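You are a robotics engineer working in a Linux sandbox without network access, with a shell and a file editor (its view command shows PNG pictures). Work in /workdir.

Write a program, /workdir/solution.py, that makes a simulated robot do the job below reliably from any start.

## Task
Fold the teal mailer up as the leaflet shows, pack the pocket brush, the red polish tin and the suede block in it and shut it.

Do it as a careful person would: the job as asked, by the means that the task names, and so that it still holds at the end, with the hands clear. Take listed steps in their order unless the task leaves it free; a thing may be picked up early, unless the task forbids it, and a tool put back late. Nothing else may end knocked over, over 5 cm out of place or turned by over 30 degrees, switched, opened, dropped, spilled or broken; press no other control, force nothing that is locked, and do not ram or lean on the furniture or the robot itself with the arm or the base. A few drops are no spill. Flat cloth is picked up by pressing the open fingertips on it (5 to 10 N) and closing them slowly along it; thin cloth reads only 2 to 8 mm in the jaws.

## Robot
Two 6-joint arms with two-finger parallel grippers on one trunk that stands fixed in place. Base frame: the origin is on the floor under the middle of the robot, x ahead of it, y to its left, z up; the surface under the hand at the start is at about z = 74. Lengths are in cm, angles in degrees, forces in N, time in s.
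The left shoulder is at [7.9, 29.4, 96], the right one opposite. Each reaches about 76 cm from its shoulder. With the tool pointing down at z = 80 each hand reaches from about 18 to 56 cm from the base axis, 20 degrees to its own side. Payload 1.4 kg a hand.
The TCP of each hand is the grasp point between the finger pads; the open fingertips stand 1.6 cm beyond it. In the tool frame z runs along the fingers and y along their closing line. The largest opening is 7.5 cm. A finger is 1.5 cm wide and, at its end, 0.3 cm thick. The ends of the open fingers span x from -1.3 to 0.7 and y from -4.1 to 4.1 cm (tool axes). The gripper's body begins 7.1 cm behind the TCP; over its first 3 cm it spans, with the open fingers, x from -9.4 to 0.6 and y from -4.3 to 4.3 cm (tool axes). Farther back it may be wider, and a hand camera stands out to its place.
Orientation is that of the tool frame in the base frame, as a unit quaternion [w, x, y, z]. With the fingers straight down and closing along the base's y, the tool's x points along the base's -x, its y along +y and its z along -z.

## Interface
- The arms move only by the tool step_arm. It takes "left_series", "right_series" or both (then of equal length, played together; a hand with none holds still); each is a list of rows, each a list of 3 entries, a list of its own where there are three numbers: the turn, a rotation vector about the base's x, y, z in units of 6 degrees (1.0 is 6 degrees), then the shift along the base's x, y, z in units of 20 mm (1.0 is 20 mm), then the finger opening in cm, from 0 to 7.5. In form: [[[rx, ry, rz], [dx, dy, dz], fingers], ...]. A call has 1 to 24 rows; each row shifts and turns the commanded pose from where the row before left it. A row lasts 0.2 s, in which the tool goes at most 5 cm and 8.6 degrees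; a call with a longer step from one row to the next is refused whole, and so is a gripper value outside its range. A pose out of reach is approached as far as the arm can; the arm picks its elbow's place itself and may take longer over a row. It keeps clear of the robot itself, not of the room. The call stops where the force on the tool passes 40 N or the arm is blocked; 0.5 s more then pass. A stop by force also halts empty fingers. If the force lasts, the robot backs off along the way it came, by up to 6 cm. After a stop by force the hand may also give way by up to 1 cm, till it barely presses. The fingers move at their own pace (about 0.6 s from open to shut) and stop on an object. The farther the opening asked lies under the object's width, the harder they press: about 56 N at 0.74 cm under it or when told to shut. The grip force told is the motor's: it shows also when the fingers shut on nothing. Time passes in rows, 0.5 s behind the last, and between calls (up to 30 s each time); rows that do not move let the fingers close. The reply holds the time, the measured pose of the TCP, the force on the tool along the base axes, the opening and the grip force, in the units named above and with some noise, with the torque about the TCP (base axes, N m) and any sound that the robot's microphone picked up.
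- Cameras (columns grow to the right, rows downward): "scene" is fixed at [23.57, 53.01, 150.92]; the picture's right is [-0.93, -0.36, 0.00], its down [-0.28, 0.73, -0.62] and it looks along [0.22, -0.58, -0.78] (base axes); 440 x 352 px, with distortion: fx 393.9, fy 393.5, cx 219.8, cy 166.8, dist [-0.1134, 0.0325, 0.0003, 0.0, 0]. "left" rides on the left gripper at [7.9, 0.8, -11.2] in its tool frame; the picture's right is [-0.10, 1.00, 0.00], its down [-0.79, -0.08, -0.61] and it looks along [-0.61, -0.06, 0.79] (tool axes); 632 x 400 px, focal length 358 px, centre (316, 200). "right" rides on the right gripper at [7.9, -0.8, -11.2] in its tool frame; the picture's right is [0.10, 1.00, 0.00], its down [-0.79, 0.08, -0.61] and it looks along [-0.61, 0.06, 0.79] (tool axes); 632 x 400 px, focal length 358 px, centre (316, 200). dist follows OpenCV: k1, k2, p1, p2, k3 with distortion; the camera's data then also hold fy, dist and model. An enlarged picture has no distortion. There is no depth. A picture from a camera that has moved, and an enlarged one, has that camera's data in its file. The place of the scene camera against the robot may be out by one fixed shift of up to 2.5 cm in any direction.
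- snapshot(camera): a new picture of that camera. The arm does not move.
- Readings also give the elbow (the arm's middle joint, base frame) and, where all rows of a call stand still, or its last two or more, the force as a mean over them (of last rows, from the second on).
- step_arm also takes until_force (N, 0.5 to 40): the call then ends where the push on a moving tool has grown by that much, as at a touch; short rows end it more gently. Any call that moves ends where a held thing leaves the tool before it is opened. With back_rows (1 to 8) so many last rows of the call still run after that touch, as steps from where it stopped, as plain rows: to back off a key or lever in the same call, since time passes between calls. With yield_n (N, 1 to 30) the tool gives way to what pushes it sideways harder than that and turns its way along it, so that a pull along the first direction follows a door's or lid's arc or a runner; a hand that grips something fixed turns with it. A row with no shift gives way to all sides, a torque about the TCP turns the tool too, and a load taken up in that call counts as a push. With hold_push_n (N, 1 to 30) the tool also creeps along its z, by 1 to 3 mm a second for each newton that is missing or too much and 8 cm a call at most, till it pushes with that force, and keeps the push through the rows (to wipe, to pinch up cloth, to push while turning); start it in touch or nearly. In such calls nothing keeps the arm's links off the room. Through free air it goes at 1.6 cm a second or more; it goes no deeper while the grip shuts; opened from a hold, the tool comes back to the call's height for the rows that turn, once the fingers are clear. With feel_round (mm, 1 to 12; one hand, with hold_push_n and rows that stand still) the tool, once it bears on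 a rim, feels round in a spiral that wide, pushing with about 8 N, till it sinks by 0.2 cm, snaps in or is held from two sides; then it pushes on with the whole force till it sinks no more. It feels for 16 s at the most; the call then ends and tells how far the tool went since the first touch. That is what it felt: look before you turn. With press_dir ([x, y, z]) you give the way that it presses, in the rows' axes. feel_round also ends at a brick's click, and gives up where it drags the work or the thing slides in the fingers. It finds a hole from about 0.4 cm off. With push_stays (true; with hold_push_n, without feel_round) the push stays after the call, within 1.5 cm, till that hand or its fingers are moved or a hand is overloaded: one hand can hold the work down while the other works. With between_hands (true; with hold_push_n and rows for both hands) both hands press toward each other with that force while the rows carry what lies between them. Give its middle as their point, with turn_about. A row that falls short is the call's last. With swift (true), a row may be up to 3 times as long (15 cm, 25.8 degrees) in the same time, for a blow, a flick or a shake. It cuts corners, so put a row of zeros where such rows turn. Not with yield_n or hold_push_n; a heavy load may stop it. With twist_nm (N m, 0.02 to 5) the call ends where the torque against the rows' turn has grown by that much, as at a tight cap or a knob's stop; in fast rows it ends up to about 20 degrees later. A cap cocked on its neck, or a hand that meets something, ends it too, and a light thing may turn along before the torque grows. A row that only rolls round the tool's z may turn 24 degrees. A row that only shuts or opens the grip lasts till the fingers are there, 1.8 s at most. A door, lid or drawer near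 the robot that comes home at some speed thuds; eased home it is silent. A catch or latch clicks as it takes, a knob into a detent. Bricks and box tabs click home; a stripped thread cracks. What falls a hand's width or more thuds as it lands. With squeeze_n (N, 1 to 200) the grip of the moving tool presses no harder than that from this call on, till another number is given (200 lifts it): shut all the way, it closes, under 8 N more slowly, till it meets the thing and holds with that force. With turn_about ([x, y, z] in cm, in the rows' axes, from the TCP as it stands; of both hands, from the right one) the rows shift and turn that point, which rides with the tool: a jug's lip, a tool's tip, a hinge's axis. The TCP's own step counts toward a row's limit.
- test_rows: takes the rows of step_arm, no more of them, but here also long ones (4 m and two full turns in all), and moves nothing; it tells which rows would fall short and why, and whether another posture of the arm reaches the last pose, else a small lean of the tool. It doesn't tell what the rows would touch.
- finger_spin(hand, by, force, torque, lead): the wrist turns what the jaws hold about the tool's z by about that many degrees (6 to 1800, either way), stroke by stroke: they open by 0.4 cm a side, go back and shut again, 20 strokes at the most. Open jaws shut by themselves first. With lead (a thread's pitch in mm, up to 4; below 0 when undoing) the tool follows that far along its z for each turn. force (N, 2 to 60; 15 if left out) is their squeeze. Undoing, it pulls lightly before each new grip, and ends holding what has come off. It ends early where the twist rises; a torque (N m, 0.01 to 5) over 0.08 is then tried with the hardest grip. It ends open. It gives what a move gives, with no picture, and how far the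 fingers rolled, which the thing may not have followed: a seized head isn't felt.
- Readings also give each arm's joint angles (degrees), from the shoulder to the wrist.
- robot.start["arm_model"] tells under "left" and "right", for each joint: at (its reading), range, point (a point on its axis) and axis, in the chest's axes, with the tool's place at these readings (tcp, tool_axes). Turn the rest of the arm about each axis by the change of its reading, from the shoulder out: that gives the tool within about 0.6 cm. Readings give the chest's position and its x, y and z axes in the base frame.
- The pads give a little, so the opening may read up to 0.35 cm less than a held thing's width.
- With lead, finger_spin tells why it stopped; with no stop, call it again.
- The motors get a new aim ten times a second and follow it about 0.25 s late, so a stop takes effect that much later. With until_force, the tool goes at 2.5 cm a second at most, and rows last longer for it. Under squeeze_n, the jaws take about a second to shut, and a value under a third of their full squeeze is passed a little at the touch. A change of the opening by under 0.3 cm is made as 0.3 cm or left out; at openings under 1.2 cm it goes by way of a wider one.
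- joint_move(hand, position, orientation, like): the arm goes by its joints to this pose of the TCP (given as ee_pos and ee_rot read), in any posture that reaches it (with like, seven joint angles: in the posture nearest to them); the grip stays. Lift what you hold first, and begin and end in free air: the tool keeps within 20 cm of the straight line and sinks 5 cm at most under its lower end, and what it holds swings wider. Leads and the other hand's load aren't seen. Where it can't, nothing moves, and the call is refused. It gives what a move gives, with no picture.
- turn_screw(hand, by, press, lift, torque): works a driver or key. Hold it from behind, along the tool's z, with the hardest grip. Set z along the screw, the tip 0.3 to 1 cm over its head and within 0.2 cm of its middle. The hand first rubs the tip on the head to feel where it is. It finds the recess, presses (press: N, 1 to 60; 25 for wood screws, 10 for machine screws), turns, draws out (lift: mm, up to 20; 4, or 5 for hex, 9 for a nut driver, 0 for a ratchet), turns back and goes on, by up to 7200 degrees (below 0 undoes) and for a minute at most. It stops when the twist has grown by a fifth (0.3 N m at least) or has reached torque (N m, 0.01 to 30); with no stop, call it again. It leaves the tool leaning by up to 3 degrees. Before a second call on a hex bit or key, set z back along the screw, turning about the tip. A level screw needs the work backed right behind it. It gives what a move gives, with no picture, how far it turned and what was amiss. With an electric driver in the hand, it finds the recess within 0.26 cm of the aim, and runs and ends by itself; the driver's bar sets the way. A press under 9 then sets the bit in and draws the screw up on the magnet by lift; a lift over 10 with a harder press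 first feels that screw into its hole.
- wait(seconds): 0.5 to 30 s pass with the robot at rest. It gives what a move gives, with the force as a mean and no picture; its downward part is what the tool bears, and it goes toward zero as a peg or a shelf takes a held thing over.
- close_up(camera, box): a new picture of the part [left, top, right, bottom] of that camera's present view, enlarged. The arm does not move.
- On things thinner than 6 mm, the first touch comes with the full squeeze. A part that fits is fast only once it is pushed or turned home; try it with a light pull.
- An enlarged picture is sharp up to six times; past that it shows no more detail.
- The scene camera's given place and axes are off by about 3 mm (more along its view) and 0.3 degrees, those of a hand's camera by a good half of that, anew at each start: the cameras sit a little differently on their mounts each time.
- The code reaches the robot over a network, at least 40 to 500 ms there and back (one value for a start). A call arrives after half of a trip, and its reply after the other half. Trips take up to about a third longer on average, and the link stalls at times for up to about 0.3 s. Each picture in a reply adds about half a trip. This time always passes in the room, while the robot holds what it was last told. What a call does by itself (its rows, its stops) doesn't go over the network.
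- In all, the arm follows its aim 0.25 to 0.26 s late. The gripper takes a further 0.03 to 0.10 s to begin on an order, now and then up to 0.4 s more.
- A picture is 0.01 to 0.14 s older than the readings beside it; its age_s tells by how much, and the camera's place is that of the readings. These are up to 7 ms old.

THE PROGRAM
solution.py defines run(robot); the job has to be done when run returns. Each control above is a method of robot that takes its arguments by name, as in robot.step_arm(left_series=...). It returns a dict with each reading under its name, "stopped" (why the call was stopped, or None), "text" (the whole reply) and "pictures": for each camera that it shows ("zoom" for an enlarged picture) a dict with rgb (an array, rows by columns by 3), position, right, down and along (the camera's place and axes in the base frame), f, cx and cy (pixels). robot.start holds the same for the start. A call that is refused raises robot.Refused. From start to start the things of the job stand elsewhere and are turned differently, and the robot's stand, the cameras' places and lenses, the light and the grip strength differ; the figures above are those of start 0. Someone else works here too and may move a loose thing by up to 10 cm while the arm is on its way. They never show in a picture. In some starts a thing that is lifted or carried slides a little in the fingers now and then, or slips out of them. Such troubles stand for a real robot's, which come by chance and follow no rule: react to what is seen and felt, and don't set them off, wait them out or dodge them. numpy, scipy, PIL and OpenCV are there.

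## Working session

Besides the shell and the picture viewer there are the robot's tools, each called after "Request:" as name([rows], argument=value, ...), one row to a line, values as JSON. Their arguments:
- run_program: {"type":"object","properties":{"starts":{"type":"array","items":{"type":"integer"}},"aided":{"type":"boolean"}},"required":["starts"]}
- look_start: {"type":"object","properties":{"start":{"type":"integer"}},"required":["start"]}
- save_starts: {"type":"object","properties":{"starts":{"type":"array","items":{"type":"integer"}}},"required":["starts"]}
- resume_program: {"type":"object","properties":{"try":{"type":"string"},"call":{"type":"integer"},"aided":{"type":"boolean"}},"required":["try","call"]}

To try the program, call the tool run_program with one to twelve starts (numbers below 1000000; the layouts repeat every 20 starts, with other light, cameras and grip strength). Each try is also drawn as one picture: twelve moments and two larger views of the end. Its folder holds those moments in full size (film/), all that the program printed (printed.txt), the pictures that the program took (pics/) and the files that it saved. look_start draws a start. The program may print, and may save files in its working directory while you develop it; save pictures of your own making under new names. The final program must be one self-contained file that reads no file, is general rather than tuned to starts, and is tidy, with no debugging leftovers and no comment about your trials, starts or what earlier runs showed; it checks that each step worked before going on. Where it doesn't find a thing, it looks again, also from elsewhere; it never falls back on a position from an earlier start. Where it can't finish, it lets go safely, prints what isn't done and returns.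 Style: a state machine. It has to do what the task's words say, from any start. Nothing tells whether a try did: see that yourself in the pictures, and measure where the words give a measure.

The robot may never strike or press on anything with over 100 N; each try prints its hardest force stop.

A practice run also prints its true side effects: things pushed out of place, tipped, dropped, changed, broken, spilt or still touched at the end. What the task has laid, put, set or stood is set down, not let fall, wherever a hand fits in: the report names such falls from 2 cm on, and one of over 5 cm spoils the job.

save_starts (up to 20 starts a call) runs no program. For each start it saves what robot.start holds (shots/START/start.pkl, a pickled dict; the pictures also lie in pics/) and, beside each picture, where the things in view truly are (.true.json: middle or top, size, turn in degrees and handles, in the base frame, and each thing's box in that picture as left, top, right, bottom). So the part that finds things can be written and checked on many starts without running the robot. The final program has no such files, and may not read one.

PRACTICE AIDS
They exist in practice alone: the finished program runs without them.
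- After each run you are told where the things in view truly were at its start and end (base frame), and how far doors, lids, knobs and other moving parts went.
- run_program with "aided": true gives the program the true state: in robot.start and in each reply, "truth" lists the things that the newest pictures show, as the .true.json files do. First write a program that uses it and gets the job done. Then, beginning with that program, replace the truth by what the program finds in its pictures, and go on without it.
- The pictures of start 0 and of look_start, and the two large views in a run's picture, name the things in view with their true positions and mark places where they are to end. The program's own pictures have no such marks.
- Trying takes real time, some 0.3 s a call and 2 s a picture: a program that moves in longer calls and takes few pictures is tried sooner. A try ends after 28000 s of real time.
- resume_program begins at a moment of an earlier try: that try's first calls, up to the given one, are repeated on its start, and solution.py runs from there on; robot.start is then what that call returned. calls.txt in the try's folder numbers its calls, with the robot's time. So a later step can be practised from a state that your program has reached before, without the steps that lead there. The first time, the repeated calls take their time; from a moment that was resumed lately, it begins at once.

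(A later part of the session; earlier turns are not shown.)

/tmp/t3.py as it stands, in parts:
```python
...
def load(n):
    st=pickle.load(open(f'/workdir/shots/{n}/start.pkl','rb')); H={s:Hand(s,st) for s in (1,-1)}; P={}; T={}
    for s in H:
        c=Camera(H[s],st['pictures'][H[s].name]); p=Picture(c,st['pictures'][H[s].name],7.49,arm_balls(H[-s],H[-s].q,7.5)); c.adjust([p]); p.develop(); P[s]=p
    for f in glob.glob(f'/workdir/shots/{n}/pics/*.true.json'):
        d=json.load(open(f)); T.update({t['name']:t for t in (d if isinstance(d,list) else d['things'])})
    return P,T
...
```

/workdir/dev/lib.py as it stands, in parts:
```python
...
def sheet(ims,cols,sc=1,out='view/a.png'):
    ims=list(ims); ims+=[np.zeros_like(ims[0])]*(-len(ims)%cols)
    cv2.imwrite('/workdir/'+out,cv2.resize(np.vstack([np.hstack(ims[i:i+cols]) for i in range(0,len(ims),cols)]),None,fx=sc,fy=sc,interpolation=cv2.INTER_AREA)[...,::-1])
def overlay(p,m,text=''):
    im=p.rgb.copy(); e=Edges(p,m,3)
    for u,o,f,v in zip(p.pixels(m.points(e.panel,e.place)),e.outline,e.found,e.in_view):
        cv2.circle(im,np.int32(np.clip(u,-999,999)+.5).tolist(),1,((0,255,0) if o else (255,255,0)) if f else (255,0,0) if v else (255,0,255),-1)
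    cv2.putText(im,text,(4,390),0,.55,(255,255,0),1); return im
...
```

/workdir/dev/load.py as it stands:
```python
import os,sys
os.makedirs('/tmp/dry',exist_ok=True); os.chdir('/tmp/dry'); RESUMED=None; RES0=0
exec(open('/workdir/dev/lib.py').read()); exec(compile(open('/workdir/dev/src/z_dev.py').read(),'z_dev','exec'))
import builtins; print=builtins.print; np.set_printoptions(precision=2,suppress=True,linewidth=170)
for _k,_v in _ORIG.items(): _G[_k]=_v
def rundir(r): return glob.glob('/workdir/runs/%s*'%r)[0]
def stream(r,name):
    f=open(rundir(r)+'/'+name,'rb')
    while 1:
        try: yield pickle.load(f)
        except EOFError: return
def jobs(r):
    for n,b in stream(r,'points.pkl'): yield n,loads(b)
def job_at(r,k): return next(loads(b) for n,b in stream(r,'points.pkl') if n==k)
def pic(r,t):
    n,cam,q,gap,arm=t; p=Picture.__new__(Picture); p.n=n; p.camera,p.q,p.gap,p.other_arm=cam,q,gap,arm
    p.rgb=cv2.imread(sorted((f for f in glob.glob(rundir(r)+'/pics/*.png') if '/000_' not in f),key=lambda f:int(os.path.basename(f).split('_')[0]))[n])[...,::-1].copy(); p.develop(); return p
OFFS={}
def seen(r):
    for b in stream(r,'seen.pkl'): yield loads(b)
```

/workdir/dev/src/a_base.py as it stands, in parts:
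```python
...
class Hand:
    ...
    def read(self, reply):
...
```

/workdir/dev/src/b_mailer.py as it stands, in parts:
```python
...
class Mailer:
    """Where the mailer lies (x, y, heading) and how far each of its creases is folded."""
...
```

```bash
cd /workdir; for s in 17 0 4 5; do echo == $s; f=runs/073_start$s/trace.txt; grep -n "roll_wall:12/fly" $f | cut -d: -f2 | cut -d' ' -f1 | tr '\n' ' '; echo; done; show(){ awk -v a=$2 -v b=$3 '$1>=a && $1<=b' runs/073_start$1/trace.txt | cut -c1-150; }; for s in 17 4; do n=$(grep "roll_wall:12/fly" runs/073_start$s/trace.txt | head -1 | cut -d' ' -f1); echo == $s; show $s $((n-1)) $((n+26)); done;  n=$(grep "roll_wall:12/fly" runs/073_start0/trace.txt | sed -n 2p | cut -d' ' -f1); echo == 0; show 0 $((n-1)) $((n+24))
```

```text
== 17
345 
== 0
284 318 
== 4
255 
== 5
323 357 
== 17
344  saw fold_ears:9/check [43.5 0 361.3] d[0.5 0.4 0.3] RFE=86(88) m52/0.99 0.4s
344 STATE fold_ears t=738 
344 STATE lock_side_walls t=738 
345   roll_wall:12/fly |r e[0 0 -0.1] F[2 -1 1] g0.0 | 
346   roll_wall:13 |r e[-0.1 -0.1 0.2] F[1 2 -2] g0.0 | 
347   roll_wall:14 |l e[0.2 0.1 -0.1] F[-1 0 2] g0.1 | M[43 -0.3 0.7 1 4 ] F=85 LO=2
348   roll_wall:15 |r e[0 -0.1 -0.2] F[0 1 1] g0.0 | M[43 -0.1 0.7 1 4 ] RO=4 RT=2 RI=2
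349   roll_wall:16 |l e[0 0.3 0.1] F[0 0 -14] g0.1 | M[43 -0.1 0.1 1 0 ] F=90 RO=8 RT=4 RI=4
350   tilt_front:1 |l e[0 0.3 0.1] F[0 0 -11] g0.1 | F=77
351   roll_wall:19 |r e[-0.1 0.7 0.6] F[1 2 0] g0.0 | RO=23 RT=10 RI=10
352   roll_wall:30/sweep |r e[0 0.3 0.1] F[1 2 -1] g0.0 | RO=40 RT=6 RI=4
353   roll_wall:30/sweep |r e[-0.1 0.1 -0.1] F[1 3 -1] g0.0 | RO=67 RBE=85
354   roll_wall:30/sweep |r e[-0.2 0.1 0 ] F[1 3 -1] g0.0 | RO=88 RBE=89
355   tilt_front:1 |l e[0.1 0.4 0.1] F[0 -1 -13] g0.1 | F=90
356   roll_wall:39 |r e[0 0 -0.1] F[1 0 -1] g7.5 | RO=76 RBE=87
357   roll_wall:42 |r e[-0.6 -0.6 -0.7] F[1 0 -3] g7.5 | RO=90 RT=91 RI=64 RBE=90
358   roll_wall:46 |r e[-0.4 -0.1 -0.5] F[0 0 2] g6.2 | RI=62
359   lock_wall:6 |r e[-0.1 0.1 0 ] F[0 -1 1] g4.1 | B=83 RI=59
360   lock_wall:7 |r e[0 0.3 0 ] F[-1 -1 2] g1.3 | RT=85 RI=83
361   lock_wall:9 |r e[-0.2 0.3 0.2] F[2 0 -12] g1.4 | 
362   lock_wall:11 |r e[-0.2 0 -0.1] F[1 0 -11] g0.6 | RT=71 RI=109
363   lock_wall:11 |r e[-0.2 0 -0.1] F[1 0 -11] g0.6 | 
364   lock_wall:11 |r e[-0.2 0 -0.1] F[1 0 -11] g0.6 | 
365   lock_wall:12 |r e[0.1 0 -0.1] F[-1 0 2] g2.5 | RO=51 RT=51 RI=62 RBE=82
366   lock_wall:15 |r e[0 0 -0.1] F[1 0 -3] g0.0 | RT=53 RI=64
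367   lock_wall:16 |r e[0 0 0] F[0 0 2] g0.0 | RT=50
368   lock_side_walls:18/check |r e[-0.1 0.3 -0.1] F[-1 -1 4] g7.5 | 
370   lock_side_walls:18/check |r e[0.1 0 -0.5] F[-1 0 3] g7.5 | 
371  saw lock_side_walls:18/check [43.7 0.2 361.3] d[0.6 0.3 -0.7] RO=51 RT=43 RI=69(62) RBE=90(82) m80/0.85 1.1s
== 4
254  saw fold_ears:9/check [43.5 -0.2 360.2] d[-0.7 -0.2 0.2] RFE=90(85) RBE=86(82) m48/0.96 0.3s
254 STATE fold_ears t=469 
254 STATE lock_side_walls t=469 
255   roll_wall:12/fly |r e[0.1 -0.1 0 ] F[2 0 1] g0.0 | 
256   roll_wall:13 |r e[0 -0.2 0.1] F[1 3 -2] g0.0 | 
257   roll_wall:14 |l e[0.2 0 0 ] F[0 0 0] g0.1 | M[44.3 0 0.9 1 6 ] F=84 LO=3
258   roll_wall:15 |r e[-0.2 -0.3 -0.2] F[0 2 -0] g0.0 | M[44.3 0.2 0.8 1 5 ] RO=4 RT=2 RI=2
259   roll_wall:16 |l e[0 0.1 -0.2] F[0 0 -12] g0.1 | M[44.3 0.3 0.1 1 0 ] F=90 LO=1 RO=8 RT=4 RI=4
260   tilt_front:1 |l e[0 0 -0.2] F[0 0 -10] g0.1 | F=77
261   roll_wall:19 |r e[0 0.5 0.7] F[1 3 -1] g0.0 | RO=24 RT=11 RI=10
262   roll_wall:30/sweep |r e[0 0.2 0.3] F[0 2 -1] g0.0 | RO=42 RT=5 RI=4
263   roll_wall:30/sweep |r e[0 0 0] F[1 3 -1] g0.0 | RO=71 RBE=86
264   roll_wall:30/sweep |r e[0 -0.1 -0.1] F[0 3 -2] g0.0 | RO=89 RFE=89 RBE=89
265   tilt_front:1 |l e[0.1 0.2 -0.1] F[0 0 -11] g0.1 | F=90
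266   roll_wall:39 |r e[0 -0.1 0 ] F[1 0 -1] g7.5 | RO=77 RBE=87
267   roll_wall:42 |r e[-0.4 -0.5 -0.5] F[1 0 -4] g7.5 | RO=90 RT=95 RI=52 RBE=90
268   roll_wall:46 |r e[-0.2 0 -0.2] F[0 0 0] g5.7 | 
269   lock_wall:6 |r e[0 0.1 0.1] F[0 0 0] g3.9 | RI=50
270   lock_wall:7 |r e[0.1 0.2 0.1] F[0 0 0] g1.6 | B=86 RI=70
271   lock_wall:9 |r e[-0.1 0.1 0.4] F[3 0 -14] g1.5 | RT=93 RI=72
272   lock_wall:11 |r e[-0.1 0.1 0.4] F[3 0 -14] g1.5 | RT=91 RI=74
273   lock_wall:11 |r e[-0.1 0.1 0.4] F[3 0 -14] g1.4 | RT=89 RI=77
274   lock_wall:11 |r e[-0.1 0.1 0.4] F[2 0 -13] g1.3 | RT=84 RI=84
275   lock_wall:12 |r e[0 -0.2 0 ] F[-1 0 2] g2.5 | RO=52 RT=56 RI=54 RFE=87 RBE=84
276   lock_wall:15 |r e[0 0 0] F[1 0 -4] g0.0 | RT=58 RI=56
277   lock_wall:16 |r e[-0.1 -0.2 -0.1] F[-1 0 3] g0.0 | RT=54 RI=54
278   lock_side_walls:18/check |r e[0 -0.2 0 ] F[-1 -1 5] g7.5 | 
280   lock_side_walls:18/check |r e[0 -0.1 -0.2] F[0 0 2] g7.5 | 
281  saw lock_side_walls:18/check [43.7 0 360.5] d[-0.7 -0.3 -0.5] RO=54 RT=19 RI=89(54) RBE=90(84) m85/0.93 1.3s
== 0
317  saw hold_wall:15/look [43.2 -0.3 -0.9] d[-0.6 0.3 0.1] RFE=88(84) m64/0.98 0.0s
318   roll_wall:12/fly |r e[-0.1 0 -0.4] F[0 0 1] g0.0 | 
319   roll_wall:13 |r e[0 -0.1 0.1] F[0 2 -1] g0.0 | 
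320   roll_wall:14 |l e[-0.3 0.3 -0.5] F[-1 0 2] g0.6 | M[43.3 -0.3 0.6 -1 3 ]
321   roll_wall:15 |r e[-0.2 -0.1 -0.3] F[0 1 1] g0.0 | RO=3
322   roll_wall:16 |l e[-0.3 0.3 -0.3] F[1 0 -12] g0.6 | M[43.5 -0.2 0.1 -1 0 ] RO=7 RT=4 RI=4
323   roll_wall:19 |r e[0 0.7 0.6] F[0 1 1] g0.0 | RO=21 RT=11 RI=10
324   roll_wall:30/sweep |r e[-0.1 0.3 0.3] F[0 1 -0] g0.0 | RO=39 RT=6 RI=5 RFE=86 RBE=83
325   roll_wall:30/sweep |r e[0 0.2 0.2] F[1 2 -1] g0.0 | RO=68 RFE=88 RBE=87
326   roll_wall:30/sweep |r e[0.1 -0.1 0.1] F[0 2 -1] g0.0 | RO=86 RBE=89
327   roll_wall:39 |r e[0 -0.1 0 ] F[1 1 -3] g7.5 | RO=75
328   roll_wall:42 |r e[-0.2 -0.7 -0.6] F[0 0 -3] g7.5 | RO=90 RT=103 RI=52 RFE=90
329   roll_wall:46 |r e[0.1 -0.1 -0.3] F[0 0 1] g5.7 | 
330   lock_wall:6 |r e[0.3 0.2 0 ] F[0 0 1] g3.9 | RT=101 RI=49
331   lock_wall:7 |r e[0.1 0.5 0 ] F[-1 -1 1] g1.6 | LT=92 RT=93 RI=71
332   lock_wall:9 |r e[-0.1 0.5 0.4] F[2 0 -14] g1.5 | RI=73
333   lock_wall:11 |r e[-0.1 0.5 0.4] F[2 0 -14] g1.5 | 
334   lock_wall:11 |r e[-0.1 0.5 0.4] F[2 0 -14] g1.4 | RT=88 RI=78
335   lock_wall:11 |r e[-0.1 0.5 0.4] F[2 0 -14] g1.3 | RT=84 RI=84
336   lock_wall:12 |r e[0.1 0 -0.2] F[-1 -1 3] g2.5 | F=88 RO=52 RT=57 RI=54 RFE=85
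337   lock_wall:15 |r e[0.2 0.1 -0.1] F[0 0 -2] g0.0 | RT=61 RI=57 RBE=85
338   lock_wall:16 |r e[-0.1 -0.1 -0.3] F[-2 -1 5] g0.0 | RO=50 RT=58 RI=54
339   lock_side_walls:18/check |r e[0.1 0 0 ] F[0 0 -2] g7.5 | 
341   lock_side_walls:18/check |r e[0.1 0 0.7] F[1 1 -4] g7.5 | 
342  saw lock_side_walls:18/check [43.1 -0.1 -0.8] d[-0.5 0 0.2] RO=52 RT=26 RI=87 RFE=90(85) RBE=90(85) m106/0.92 1.4s
```

```bash
cd /workdir; ls runs | head -80 | tr '\n' ' '; for s in 5; do for k in 1 2; do n=$(grep "roll_wall:12/fly" runs/073_start$s/trace.txt | sed -n ${k}p | cut -d' ' -f1); awk -v a=$((n+9)) -v b=$((n+22)) '$1>=a && $1<=b' runs/073_start$s/trace.txt | cut -c1-150; done; done; awk '$1>=295 && $1<=306 || $1>=532 && $1<=546' runs/073_start0/trace.txt | cut -c1-150
```

```text
002_start8 003_start3 004_start14 005_start8 006_start14 007_start9 008_start9 009_start9 010_start9 011_start9 012_start0 012_start14 012_start9 013_start9 014_start9 015_start9 016_start9 017_start9 018_start9 019_start9 020_start9 021_start9 022_start9 023_start9 024_start9 025_start9 026_start9 027_start9 028_start9 029_start9 030_start9 031_start9 032_start9 033_start9 034_start0 034_start14 034_start9 035_start9 036_start9 037_start9 038_start9 039_start9 040_start9 041_start9 042_start9 043_start9 044_start9 045_start9 046_start9 047_start9 048_start9 049_start9 050_start9 051_start9 052_start9 053_start9 054_start9 055_start9 056_start9 057_start9 058_start9 059_start9 060_start9 061_start9 062_start9 063_start9 064_start9 065_start0 065_start1 065_start2 065_start3 065_start4 065_start5 065_start6 065_start7 065_start8 065_start9 066_start4 067_start9 068_start9 332   roll_wall:30/sweep |l e[-0.2 -0.1 0 ] F[1 -2 -1] g0.0 | LO=88 LFE=89 LBE=89
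333   tilt_front:1 |r e[0.1 -0.2 -0.1] F[-1 0 -9] g0.1 | F=90
334   roll_wall:39 |l e[0 0.1 0.1] F[1 -1 -2] g7.5 | LO=75 LT=4 LBE=86
335   roll_wall:42 |l e[-0.4 0.6 -0.5] F[1 0 -5] g7.5 | LO=90 LT=85 LI=69 LBE=90
336   roll_wall:46 |l e[-0.1 -0.1 -0.3] F[0 0 -0] g5.1 | 
337   lock_wall:6 |l e[0.1 -0.3 0.1] F[0 0 -1] g3.4 | LI=66
338   lock_wall:7 |l e[0.1 -0.3 0 ] F[0 0 -0] g1.2 | LT=79 LI=91
339   lock_wall:9 |l e[-0.1 0 0.3] F[3 -1 -15] g0.6 | LT=85 LI=95
340 NOTE {'heard': 'click'}
340   lock_wall:11 |l e[-0.1 0 0.2] F[2 -1 -14] g0.6 | LT=88 LI=92
341   lock_wall:11 |l e[-0.1 0 0.2] F[2 -1 -13] g0.6 | 
342   lock_wall:11 |l e[-0.1 0 0.2] F[2 -1 -14] g0.6 | 
343   lock_wall:12 |l e[0.1 -0.1 0 ] F[-1 1 2] g2.5 | 
344   lock_wall:15 |l e[-0.1 -0.1 -0.1] F[1 0 -3] g0.0 | 
345   lock_wall:16 |l e[-0.1 0.1 -0.2] F[-2 0 4] g0.0 | LT=95 LI=84
366   roll_wall:39 |r e[0 -0.2 0 ] F[1 1 -2] g7.5 | RO=74
367   roll_wall:42 |r e[-0.3 -0.7 -0.5] F[0 0 -4] g7.5 | RO=90 RT=104 RI=50 RFE=90
368   roll_wall:46 |r e[-0.1 0 -0.2] F[0 0 1] g6.0 | RI=47
369   lock_wall:6 |r e[0 0.1 0.1] F[-1 -1 2] g4.2 | RT=102
370   lock_wall:7 |r e[0.1 0.4 0.1] F[0 -1 1] g1.6 | RT=96 RI=68
371   lock_wall:9 |r e[-0.1 0.4 0.5] F[2 0 -13] g1.5 | RI=70
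372   lock_wall:11 |r e[-0.1 0.4 0.5] F[2 0 -13] g1.5 | RT=92 RI=74
373   lock_wall:11 |r e[-0.1 0.4 0.5] F[2 0 -13] g1.4 | RT=89 RI=77
374   lock_wall:11 |r e[-0.1 0 0.5] F[2 1 -13] g0.6 | RT=76 RI=104
375   lock_wall:12 |r e[-0.1 -0.1 0 ] F[-1 0 2] g2.5 | RT=83 RI=96
376   lock_wall:15 |r e[-0.1 -0.1 -0.1] F[1 1 -3] g0.0 | 
377 NOTE {'heard': 'click'}
377   lock_wall:16 |r e[0 -0.3 -0.2] F[-2 0 5] g0.0 | RT=89 RI=90
378   lock_side_walls:18/check |r e[0 -0.2 -0.2] F[0 0 2] g7.5 | L=-0
295   roll_wall:39 |l e[-0.1 0.1 0 ] F[1 0 -1] g7.5 | LO=77 LBE=87
296   roll_wall:42 |l e[-0.6 0.6 -0.6] F[1 0 -3] g7.5 | LO=90 LT=85 LI=68 LBE=90
297   roll_wall:46 |l e[-0.3 -0.3 -0.5] F[0 1 0] g5.4 | LO=88 LT=80
298   lock_wall:6 |l e[-0.2 -0.1 -0.2] F[0 0 1] g2.5 | LO=90 LT=83 LI=75
299   lock_wall:7 |l e[-0.4 0.1 -0.4] F[0 0 1] g0.6 | LT=72 LI=108
300   lock_wall:9 |l e[-0.5 0.2 0 ] F[2 -1 -12] g0.6 | LT=82 LI=99
301   lock_wall:11 |l e[-0.5 0.2 0 ] F[2 -1 -13] g0.6 | 
302   lock_wall:11 |l e[-0.5 0.2 0 ] F[2 -1 -13] g0.6 | 
303   lock_wall:11 |l e[-0.5 0.2 0 ] F[2 -1 -13] g0.6 | 
304   lock_wall:12 |l e[0 0 -0] F[-1 0 2] g2.5 | 
305   lock_wall:15 |l e[-0.1 0 0 ] F[1 0 -4] g0.0 | 
306 NOTE {'heard': 'click'}
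306   lock_wall:16 |l e[0 0.1 -0.2] F[-2 0 4] g0.0 | LT=90 LI=89
532   roll_wall:25 |r e[-0.3 -0.1 -0.1] F[1 1 -1] g0.0 | 
533   roll_wall:30/sweep |r e[-0.4 0.5 0.4] F[0 0 0] g0.0 | RO=56 RT=25 RBE=86
534   roll_wall:30/sweep |r e[-0.2 -0.2 -0.2] F[0 4 -2] g0.0 | RO=90 RFE=90 RBE=90
535   roll_wall:39 |r e[-0.2 -0.2 -0.2] F[-1 0 2] g7.5 | M[43.9 -2.8 0.3 -4 1 ] RO=55 RT=38 RI=14 RFE=85
536   roll_wall:42 |r e[-0.7 -0.6 -0.8] F[2 0 -5] g7.5 | RO=88 RT=86 RI=65 RFE=89
537   roll_wall:46 |r e[-0.5 0.6 -0.5] F[1 -1 -1] g6.0 | RT=77
538   lock_wall:6 |r e[-0.1 0.5 -0.3] F[0 -1 1] g4.3 | RO=86 RT=69 RI=68
539   lock_wall:7 |r e[-0.3 -0.4 -0.3] F[1 1 -1] g0.6 | RO=90 RT=73 RI=107
540   lock_wall:9 |r e[-0.5 -0.2 -0.4] F[1 1 -12] g0.6 | M[43.7 -2.8 0.1 -4 0 ] LT=97 LI=84 RT=79 RI=101
541   lock_wall:11 |r e[-0.5 -0.4 -0.4] F[1 1 -12] g0.6 | 
542   lock_wall:11 |r e[-0.5 -0.4 -0.4] F[1 1 -12] g0.6 | 
543   lock_wall:11 |r e[-0.5 -0.3 -0.4] F[1 1 -12] g0.6 | 
544   lock_wall:12 |r e[0 0 -0] F[-1 0 2] g2.5 | 
545   lock_wall:15 |r e[-0.3 0.1 -0.1] F[2 1 -5] g0.0 | 
546 NOTE {'heard': 'click'}
546   lock_wall:16 |r e[-0.2 0 -0.3] F[-2 -1 6] g0.0 | RT=96 RI=84
```

```bash
cd /workdir; awk '$1>=440' runs/073_start5/trace.txt | grep -E "shut|saw fold|inspect|DONE|saw hold" | cut -c1-190; grep -E " B=|^.* saw (raise|loosen)" runs/073_start17/trace.txt | cut -c1-170 | head -30
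```

```text
464  inspect_box brush[44.3 5 -4.8]*d[-0.5 0.1 -4.8] tin[44.8 0 106 ]*d[-0.4 0.1 0 ] block[42.5 -4.9 -2.8]*d[-0.5 0.1 0.2]
470  saw hold_wall:15/look [43.3 -0.1 -1.8] d[-0.6 -0.1 0.2] LT=90(95) LI=90(85) m50/0.91 0.0s
479  saw hold_lid:9/look [43.7 0.3 -4.2] d[-0.3 0.2 -0.2] L=-1(-1) m54/0.88 0.1s
490  saw fold_flaps:19/check [43.7 0.3 -4.2] d[-0.3 0.1 -0.2] LW=89(89) m84/0.79 1.5s
507  saw fold_flaps:19/check [43.6 0.3 -3.8] d[-0.4 0.1 0.2] T=64(66) m92/0.85 1.6s
514  saw fold_flaps:19/check [43.9 0.3 -2.1] d[-0.3 0.1 -0.1] L=-0(-0) LT=90(94) LI=90(85) RW=103(104) m109/0.84 2.0s
514 STATE shut t=943 
515   shut_lid:31/fly |l e[0 0 -0.1] F[0 0 -0] g4.6 | 
516   shut_lid:32 |l e[0 0 0] F[1 -1 -3] g4.6 | T=68
517   shut_lid:33 |l e[-0.2 0 -0.1] F[0 0 0] g4.3 | M[44.8 0.1 0.1 -3 0 ] B=91 L=63 T=104 brush[45.6 4.7 75.2 180 0 ] tin[46.1 -0.3 75.1 30 0 ] block[44 -5.2 75.1 177 0 ]
518   shut_lid:35 |l e[-0.2 0.2 -0.2] F[0 0 -3] g3.8 | L=68
519   shut_lid:35 |l e[-0.2 0.2 -0.2] F[0 0 -1] g3.3 | L=75 T=103
520   shut_lid:36 |l e[0.3 0.2 -0.3] F[-1 0 -1] g5.0 | 
521   shut_lid:39 |l e[0.5 0.2 -0.4] F[-1 0 1] g5.0 | M[44.6 0.2 0.1 -2 0 ]
522   shut_lid:40 |l e[0.7 0 1.1] F[0 -2 -10] g5.0 | L=78 T=100 brush[45.4 4.8 75.2 180 0 ] tin[45.9 -0.3 75.1 31 0 ]
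523   shut_lid:41 |l e[0.2 -0.1 0.3] F[0 0 1] g5.0 | RW=106
524   shut:9/check |l e[0.1 -0.1 0.1] F[1 0 -2] g7.5 | 
526   shut:9/check |l e[0 0 -0.1] F[0 0 1] g7.5 | 
527  saw shut:9/check [44.1 0.4 -2.8] d[-0.5 0.3 -0.8] L=91(77) T=88(100) LT=90(94) LI=90(85) RW=90(106) m104/0.85 0.8s
527 STATE shut t=971 
533 DONE t=981 {'X': 45, 'Y': 0, 'H': -2, 'LO': 90, 'LT': 94, 'LI': 85, 'LFE': 89, 'LW': 89, 'RO': 90, 'RT': 89, 'RI': 90, 'RFE': 89, 'RBE': 89, 'RW': 106}
233  saw loosen_creases:14/check [36.6 5 263.5] d[0.6 0.2 -0.5] F=10(7) m180/1.00 0.2s
240   loosen_back:11/sweep |l e[0 -0.2 0.2] F[2 0 1] g0.0 | M[36 4.7 1 264 10 ] F=16 B=10
241   loosen_back:11/sweep |l e[0 -0.2 0 ] F[1 0 1] g0.0 | M[36 4.4 2.1 264 24 ] B=24
242   loosen_back:11/sweep |l e[-0.2 -0.1 0 ] F[3 1 -1] g0.0 | M[35.9 3.7 3.3 264 41 ] B=41
243   loosen_back:12 |l e[0 0 0.1] F[-2 0 1] g0.0 | M[36 4.7 1.4 264 15 ] F=10 B=15
251  saw loosen_creases:14/check [36.7 5 263.4] d[0.7 0.1 -0.6] F=10(10) B=15(15) m174/0.97 0.3s
254   raise_back:16/sweep |r e[0.1 0 -0.2] F[-1 -1 -1] g0.0 | B=27 L=5
255   raise_back:16/sweep |r e[-0.1 0.1 0.1] F[-3 1 -1] g0.0 | M[36 4.9 0.4 264 3 ] B=39 L=9 T=2
256   raise_back:16/sweep |r e[0 0.1 0 ] F[-4 1 -1] g0.0 | M[36 4.9 0.1 264 0 ] B=67 L=12
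257   raise_back:16/sweep |r e[0 0.1 -0.2] F[-5 1 -2] g0.0 | B=90 L=8
258   raise_back:16/sweep |r e[0.1 0 -0.3] F[-6 1 -3] g0.0 | B=111 L=4
259   raise_back:16/sweep |r e[0.1 0 -0.3] F[-4 0 -3] g0.0 | B=138
262   raise_back:21 |r e[0.4 -0.1 -0.4] F[-6 0 -13] g0.0 | B=148 LBE=-11 RBE=-11
263   raise_back:21 |r e[0.5 -0.2 -0.4] F[-7 0 -21] g0.0 | B=154 LBE=-26 RBE=-26
264   raise_back:21 |r e[0.7 -0.5 -1.1] F[-5 0 -28] g0.0 | B=168 LBE=-63 RBE=-63
265   raise_back:26 |r e[0.1 0 0 ] F[1 0 1] g0.0 | M[35.9 6 0.1 270 0 ] B=97 LBE=-40 RBE=-40
269  saw raise_walls:7/check [36.5 6.2 269.3] d[0.6 0.2 -0.7] B=97(97) L=4(4) LBE=-40 RBE=-38 m176/0.92 1.1s
274   raise_front:19 |l e[0.2 -0.1 0.5] F[1 0 -1] g0.1 | M[35.7 5.3 0.2 270 1 ] F=25 B=92
281  saw raise_walls:15/check [44.6 -0.5 345 ] d[0.6 0.2 0 ] F=44(47) m138/0.93 0.5s
301   push_ear:6/sweep |l e[0.1 0.2 0.1] F[4 -4 -6] g0.0 | B=84 LBE=151
330   push_ear:4/fly |r e[-0.1 0.3 -0.2] F[0 -1 1] g0.0 | B=85
359   lock_wall:6 |r e[-0.1 0.1 0 ] F[0 -1 1] g4.1 | B=83 RI=59
427   lock_wall:6 |r e[-0.2 -0.6 -0.1] F[0 1 1] g3.9 | B=82 RO=74 RT=14 RI=55 RBE=86
```

```bash
cd /workdir; cat > dev/show.py <<'E'
exec(open('/workdir/dev/load.py').read())
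r=sys.argv[1]; ns=[int(a) for a in sys.argv[2].split(',')]; raw=len(sys.argv)>3; ims=[]; had=set()
for s in seen(r):
    _,n,ps,before,ranges,locked,after,t=s
    if n in ns:
        for t_ in ps:
            if t_[0] in had: continue
            had.add(t_[0]); p=pic(r,t_); m=Mailer(after)
            ims+= [p.rgb.copy()]*raw+[overlay(p,m,str(n))]
sheet(ims[:8],2,1 if len(ims)<=4 else .75)
E
python3 dev/show.py 073_start5 527 raw; grep "saw shut" runs/073_start5/log.txt
```

```text
527  saw shut:9/check [44.1 0.4 -2.8] d[-0.5 0.3 -0.8] L=91(77) T=88(100) LT=90(94) LI=90(85) RW=90(106) m104/0.85 0.8s
```

View /workdir/view/a.png

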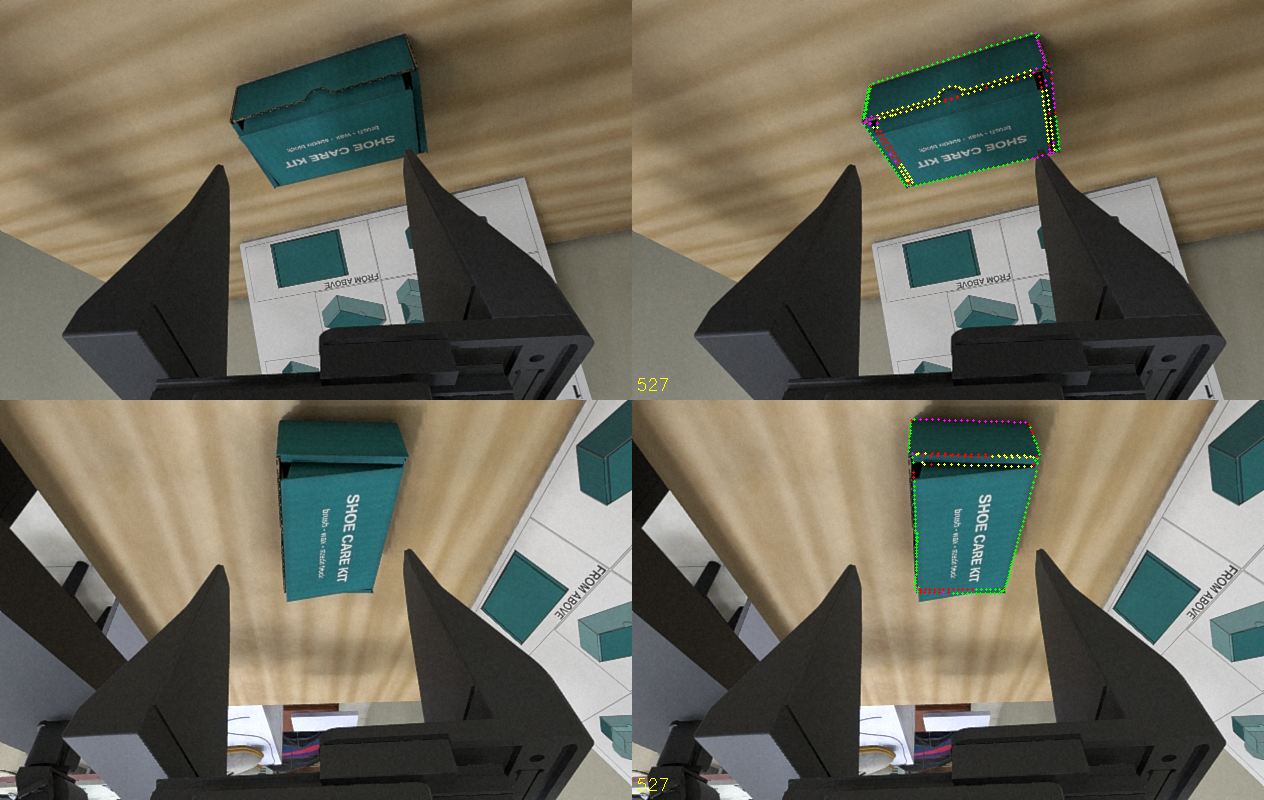

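```bash
cd /workdir; awk '$1>=92 && $1<=101' runs/073_start5/trace.txt | cut -c1-200; echo; awk '$1>=548' runs/073_start0/log.txt | grep -E "inspect|pick|locate|SETB" | cut -c1-170;  awk '$1>=612 && $1<=641' runs/073_start0/trace.txt | grep -v saw | cut -c1-170; python3 dev/show.py 073_start5 97,137
```

```text
92   turn_blank:4/check |l e[0 0 -0.1] F[-1 0 5] g7.4 | 
93  saw turn_blank:4/check [44.5 27.4 35.5] d[-0.5 -0.2 0.5]  m100/1.00 0.0s
93 STATE turn_blank t=148 
94   shove_blank:8/fly |l e[-0.1 0 0 ] F[0 0 1] g0.0 | 
96   shove_blank:8/fly |r e[-0.1 0.1 -0.2] F[1 0 -0] g0.0 | 
97  MISS shove_blank:12 [44.5 27.4 35.5] d[-0.5 -0.2 0.5]  m8/0.04 0.3s
98   shove_blank:15 |l e[0 0 -0.1] F[0 0 0] g0.0 |r e[0.2 0.1 0.4] F[0 0 -1] g0.0 | 
99 STOP stopped in row 24 (right hand): the arm was blocked (hand on something outside); the commanded pose is now the measured one
99   shove_blank:26 |l e[0 0 0] F[0 0 0] g0.0 |r e[0 0 0] F[0 0 0] g0.0 | M[39.4 15.9 0.1 55 0 ]
99 SETBACK stopped in row 24 (right hand): the arm was blocked (hand on something outside); the commanded pose is now the measured one ['turn_blank', 'shove_blank', 'play', 'halt']
99 STATE turn_blank t=164 upset
100   clear_hands:11 |l e[-0.4 0 0 ] F[1 0 -0] g1.0 | 
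101   clear_hands:12/back_off |l e[-1.1 0.4 -0.6] F[1 0 2] g1.0 | 

558  inspect_box brush[59.6 29.3 148.6]d[0.1 -0.1 -1.4] tin[59.8 -30.8 4.7]d[-0.7 0.1 0 ] block[38.8 -37 4.2]d[-0.5 0 4.2]
560  locate brush[59.4 29.6 148.2]d[-0.1 0.2 -1.8] tin[59.8 -30.8 4.7]d[-0.7 0.1 0 ] block[38.8 -37 4.2]d[-0.5 0 4.2]
560  pick pocket brush left cost 0.5 lean 38 out 148 open 5.6
583  inspect_box brush[44.3 2.2 175.9]*d[-0.4 0.2 0.9] tin[59.8 -30.8 4.7]d[-0.7 0.1 0 ] block[38.8 -37 4.2]d[-0.5 0 4.2]
585  locate brush[44.3 2.2 175.9]*d[-0.4 0.2 0.9] tin[60.7 -31.1 1.1]d[0.2 -0.2 0 ] block[38.8 -37 4.2]d[-0.5 0 4.2]
585  pick red polish tin right cost 0.7 lean 38 out 121 open 7.5
608  inspect_box brush[44.2 2 172.4]*d[-0.5 0 -2.6] tin[44 -3.7 60.8]*d[-0.5 0.1 0 ] block[38.8 -37 4.2]d[-0.5 0 4.2]
610  locate brush[44.2 2 172.4]*d[-0.5 0 -2.6] tin[44 -3.7 60.8]*d[-0.5 0.1 0 ] block[39.3 -37.2 -1.6]d[0 -0.2 -1.6]
610  pick suede block right cost 0.7 lean 35 out 178 open 5.2
633  inspect_box brush[44.2 2.1 171.1]*d[-0.5 0.1 -3.9] tin[44.4 -2.8 46.2]*d[-0.4 0.1 0 ] block[42.9 -7.9 -0.2]d[-0.5 0 2.8]
633  pick suede block right cost 7.1 lean 38 out 172 open 3.5
639 SETBACK row 1 (row 1: the arm can't take that pose from this posture; short by 0.0 cm and 4.0 degrees) ['pack_things', 'pack', 'pick_up', 'let_go', 'move', 'play', 'h
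657  inspect_box brush[43.9 1.1 -10.2]*d[-0.4 -0.1 -5.2] tin[43.9 -3.8 59.9]*d[-0.5 -0.1 0 ] block[42.3 -8.5 -2.1]*d[-0.5 0 1.9]
613   pick_up:10 |r e[-0.2 0.2 -0.2] F[4 0 -7] g5.2 | 
614   pick_up:11 |r e[-0.2 0.1 -0.2] F[4 0 -6] g5.2 | 
615   pick_up:12 |r e[0 0.1 -0.2] F[2 0 -4] g2.3 | 
616   pick_up:17 |r e[-0.2 0 0 ] F[-1 0 2] g2.3 | block[37.8 -36.8 79.3 0 0 ]
617   pack:11/fly |r e[0 -0.1 -0.3] F[-1 0 3] g2.3 | block[40.1 -19.3 79.4 -2 1 ]
618   pack:12/look |l e[-0.2 0 -0.3] F[-1 0 2] g7.5 | 
620   pack:14 |r e[-0.3 -0.2 -0.5] F[-2 -1 5] g2.3 | block[40 -14.8 81.5 -2 1 ]
621   pack:15 |r e[-0.4 -0.1 -0.3] F[-1 0 4] g2.3 | block[41.1 -8.2 81.7 -2 15 ]
624   pack:31 |r e[-0.4 -0.1 -0.1] F[1 0 -1] g2.3 | tin[44.7 -3.3 75.1 90 0 ] block[43.4 -7.6 75.4 -2 15 ]
625   let_go:5 |r e[-0.3 -0.2 0 ] F[1 0 -1] g3.2 | M[43.7 -2.6 0.1 -4 0 ] tin[44.8 -2.9 75.1 91 0 ] block[43.4 -7.9 75.1 -3 0 ]
626   let_go:6 |r e[-0.1 -0.2 0.1] F[0 0 1] g3.2 | 
627   pack:35 |r e[-0.2 0.2 -0.2] F[-1 0 2] g3.2 | 
627 STATE pack_things t=1212 
628   views_into_box:4/home |r e[0.3 0 0.3] F[0 0 1] g3.2 | 
629   views_into_box:5/views |l e[-0.5 -0.1 -0.1] F[0 0 3] g7.5 | 
631   views_into_box:4/home |l e[-0.3 0.1 0 ] F[0 0 2] g7.5 | 
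632   views_into_box:5/views |r e[-0.1 -0.1 -0.2] F[0 0 2] g7.5 | 
633  inspect_box brush[44.2 2.1 171.1]*d[-0.5 0.1 -3.9] tin[44.4 -2.8 46.2]*d[-0.4 0.1 0 ] block[42.9 -7.9 -0.2]d[-0.5 0 2.8]
633  pick suede block right cost 7.1 lean 38 out 172 open 3.5
634   pick_up:4/travel |r e[0 0.1 0 ] F[0 0 1] g3.5 | 
636   pick_up:10 |r e[0.1 0.5 0.2] F[2 1 -4] g3.5 | 
637   pick_up:11 |r e[0.9 1.6 1.7] F[6 2 -11] g3.5 | 
638   pick_up:12 |r e[1 1.3 1.3] F[3 1 -7] g0.0 | M[43.9 -1.5 0.1 -5 0 ] brush[44.8 2.4 75.2 -4 0 ] tin[44.9 -2.6 75.1 91 0 ] block[43.6 -6.6 75.1 -3 0 ]
639 NOTE {'right hand out of reach, approached as far as the arm can': "row 1 (row 1: the arm can't take that pose from this posture; short by 0.0 cm and 4.0 degrees)"}
639   let_go:5 |r e[0 0 0] F[0 0 0] g1.6 | M[44.2 -2.2 0.1 -5 0 ] brush[44.9 2.1 75.2 -5 0 ] block[43.8 -7.3 75.1 -3 0 ]
639 SETBACK row 1 (row 1: the arm can't take that pose from this posture; short by 0.0 cm and 4.0 degrees) ['pack_things', 'pack', 'pick_up', 'let_go', 'move', 'play', 'h
639 STATE pack_things t=1235 upset
640   clear_hands:11 |l e[0 0 0] F[0 0 -0] g7.5 | 
641   clear_hands:12/back_off |l e[-0.3 -0.1 -0.1] F[0 0 4] g7.5 | 
```

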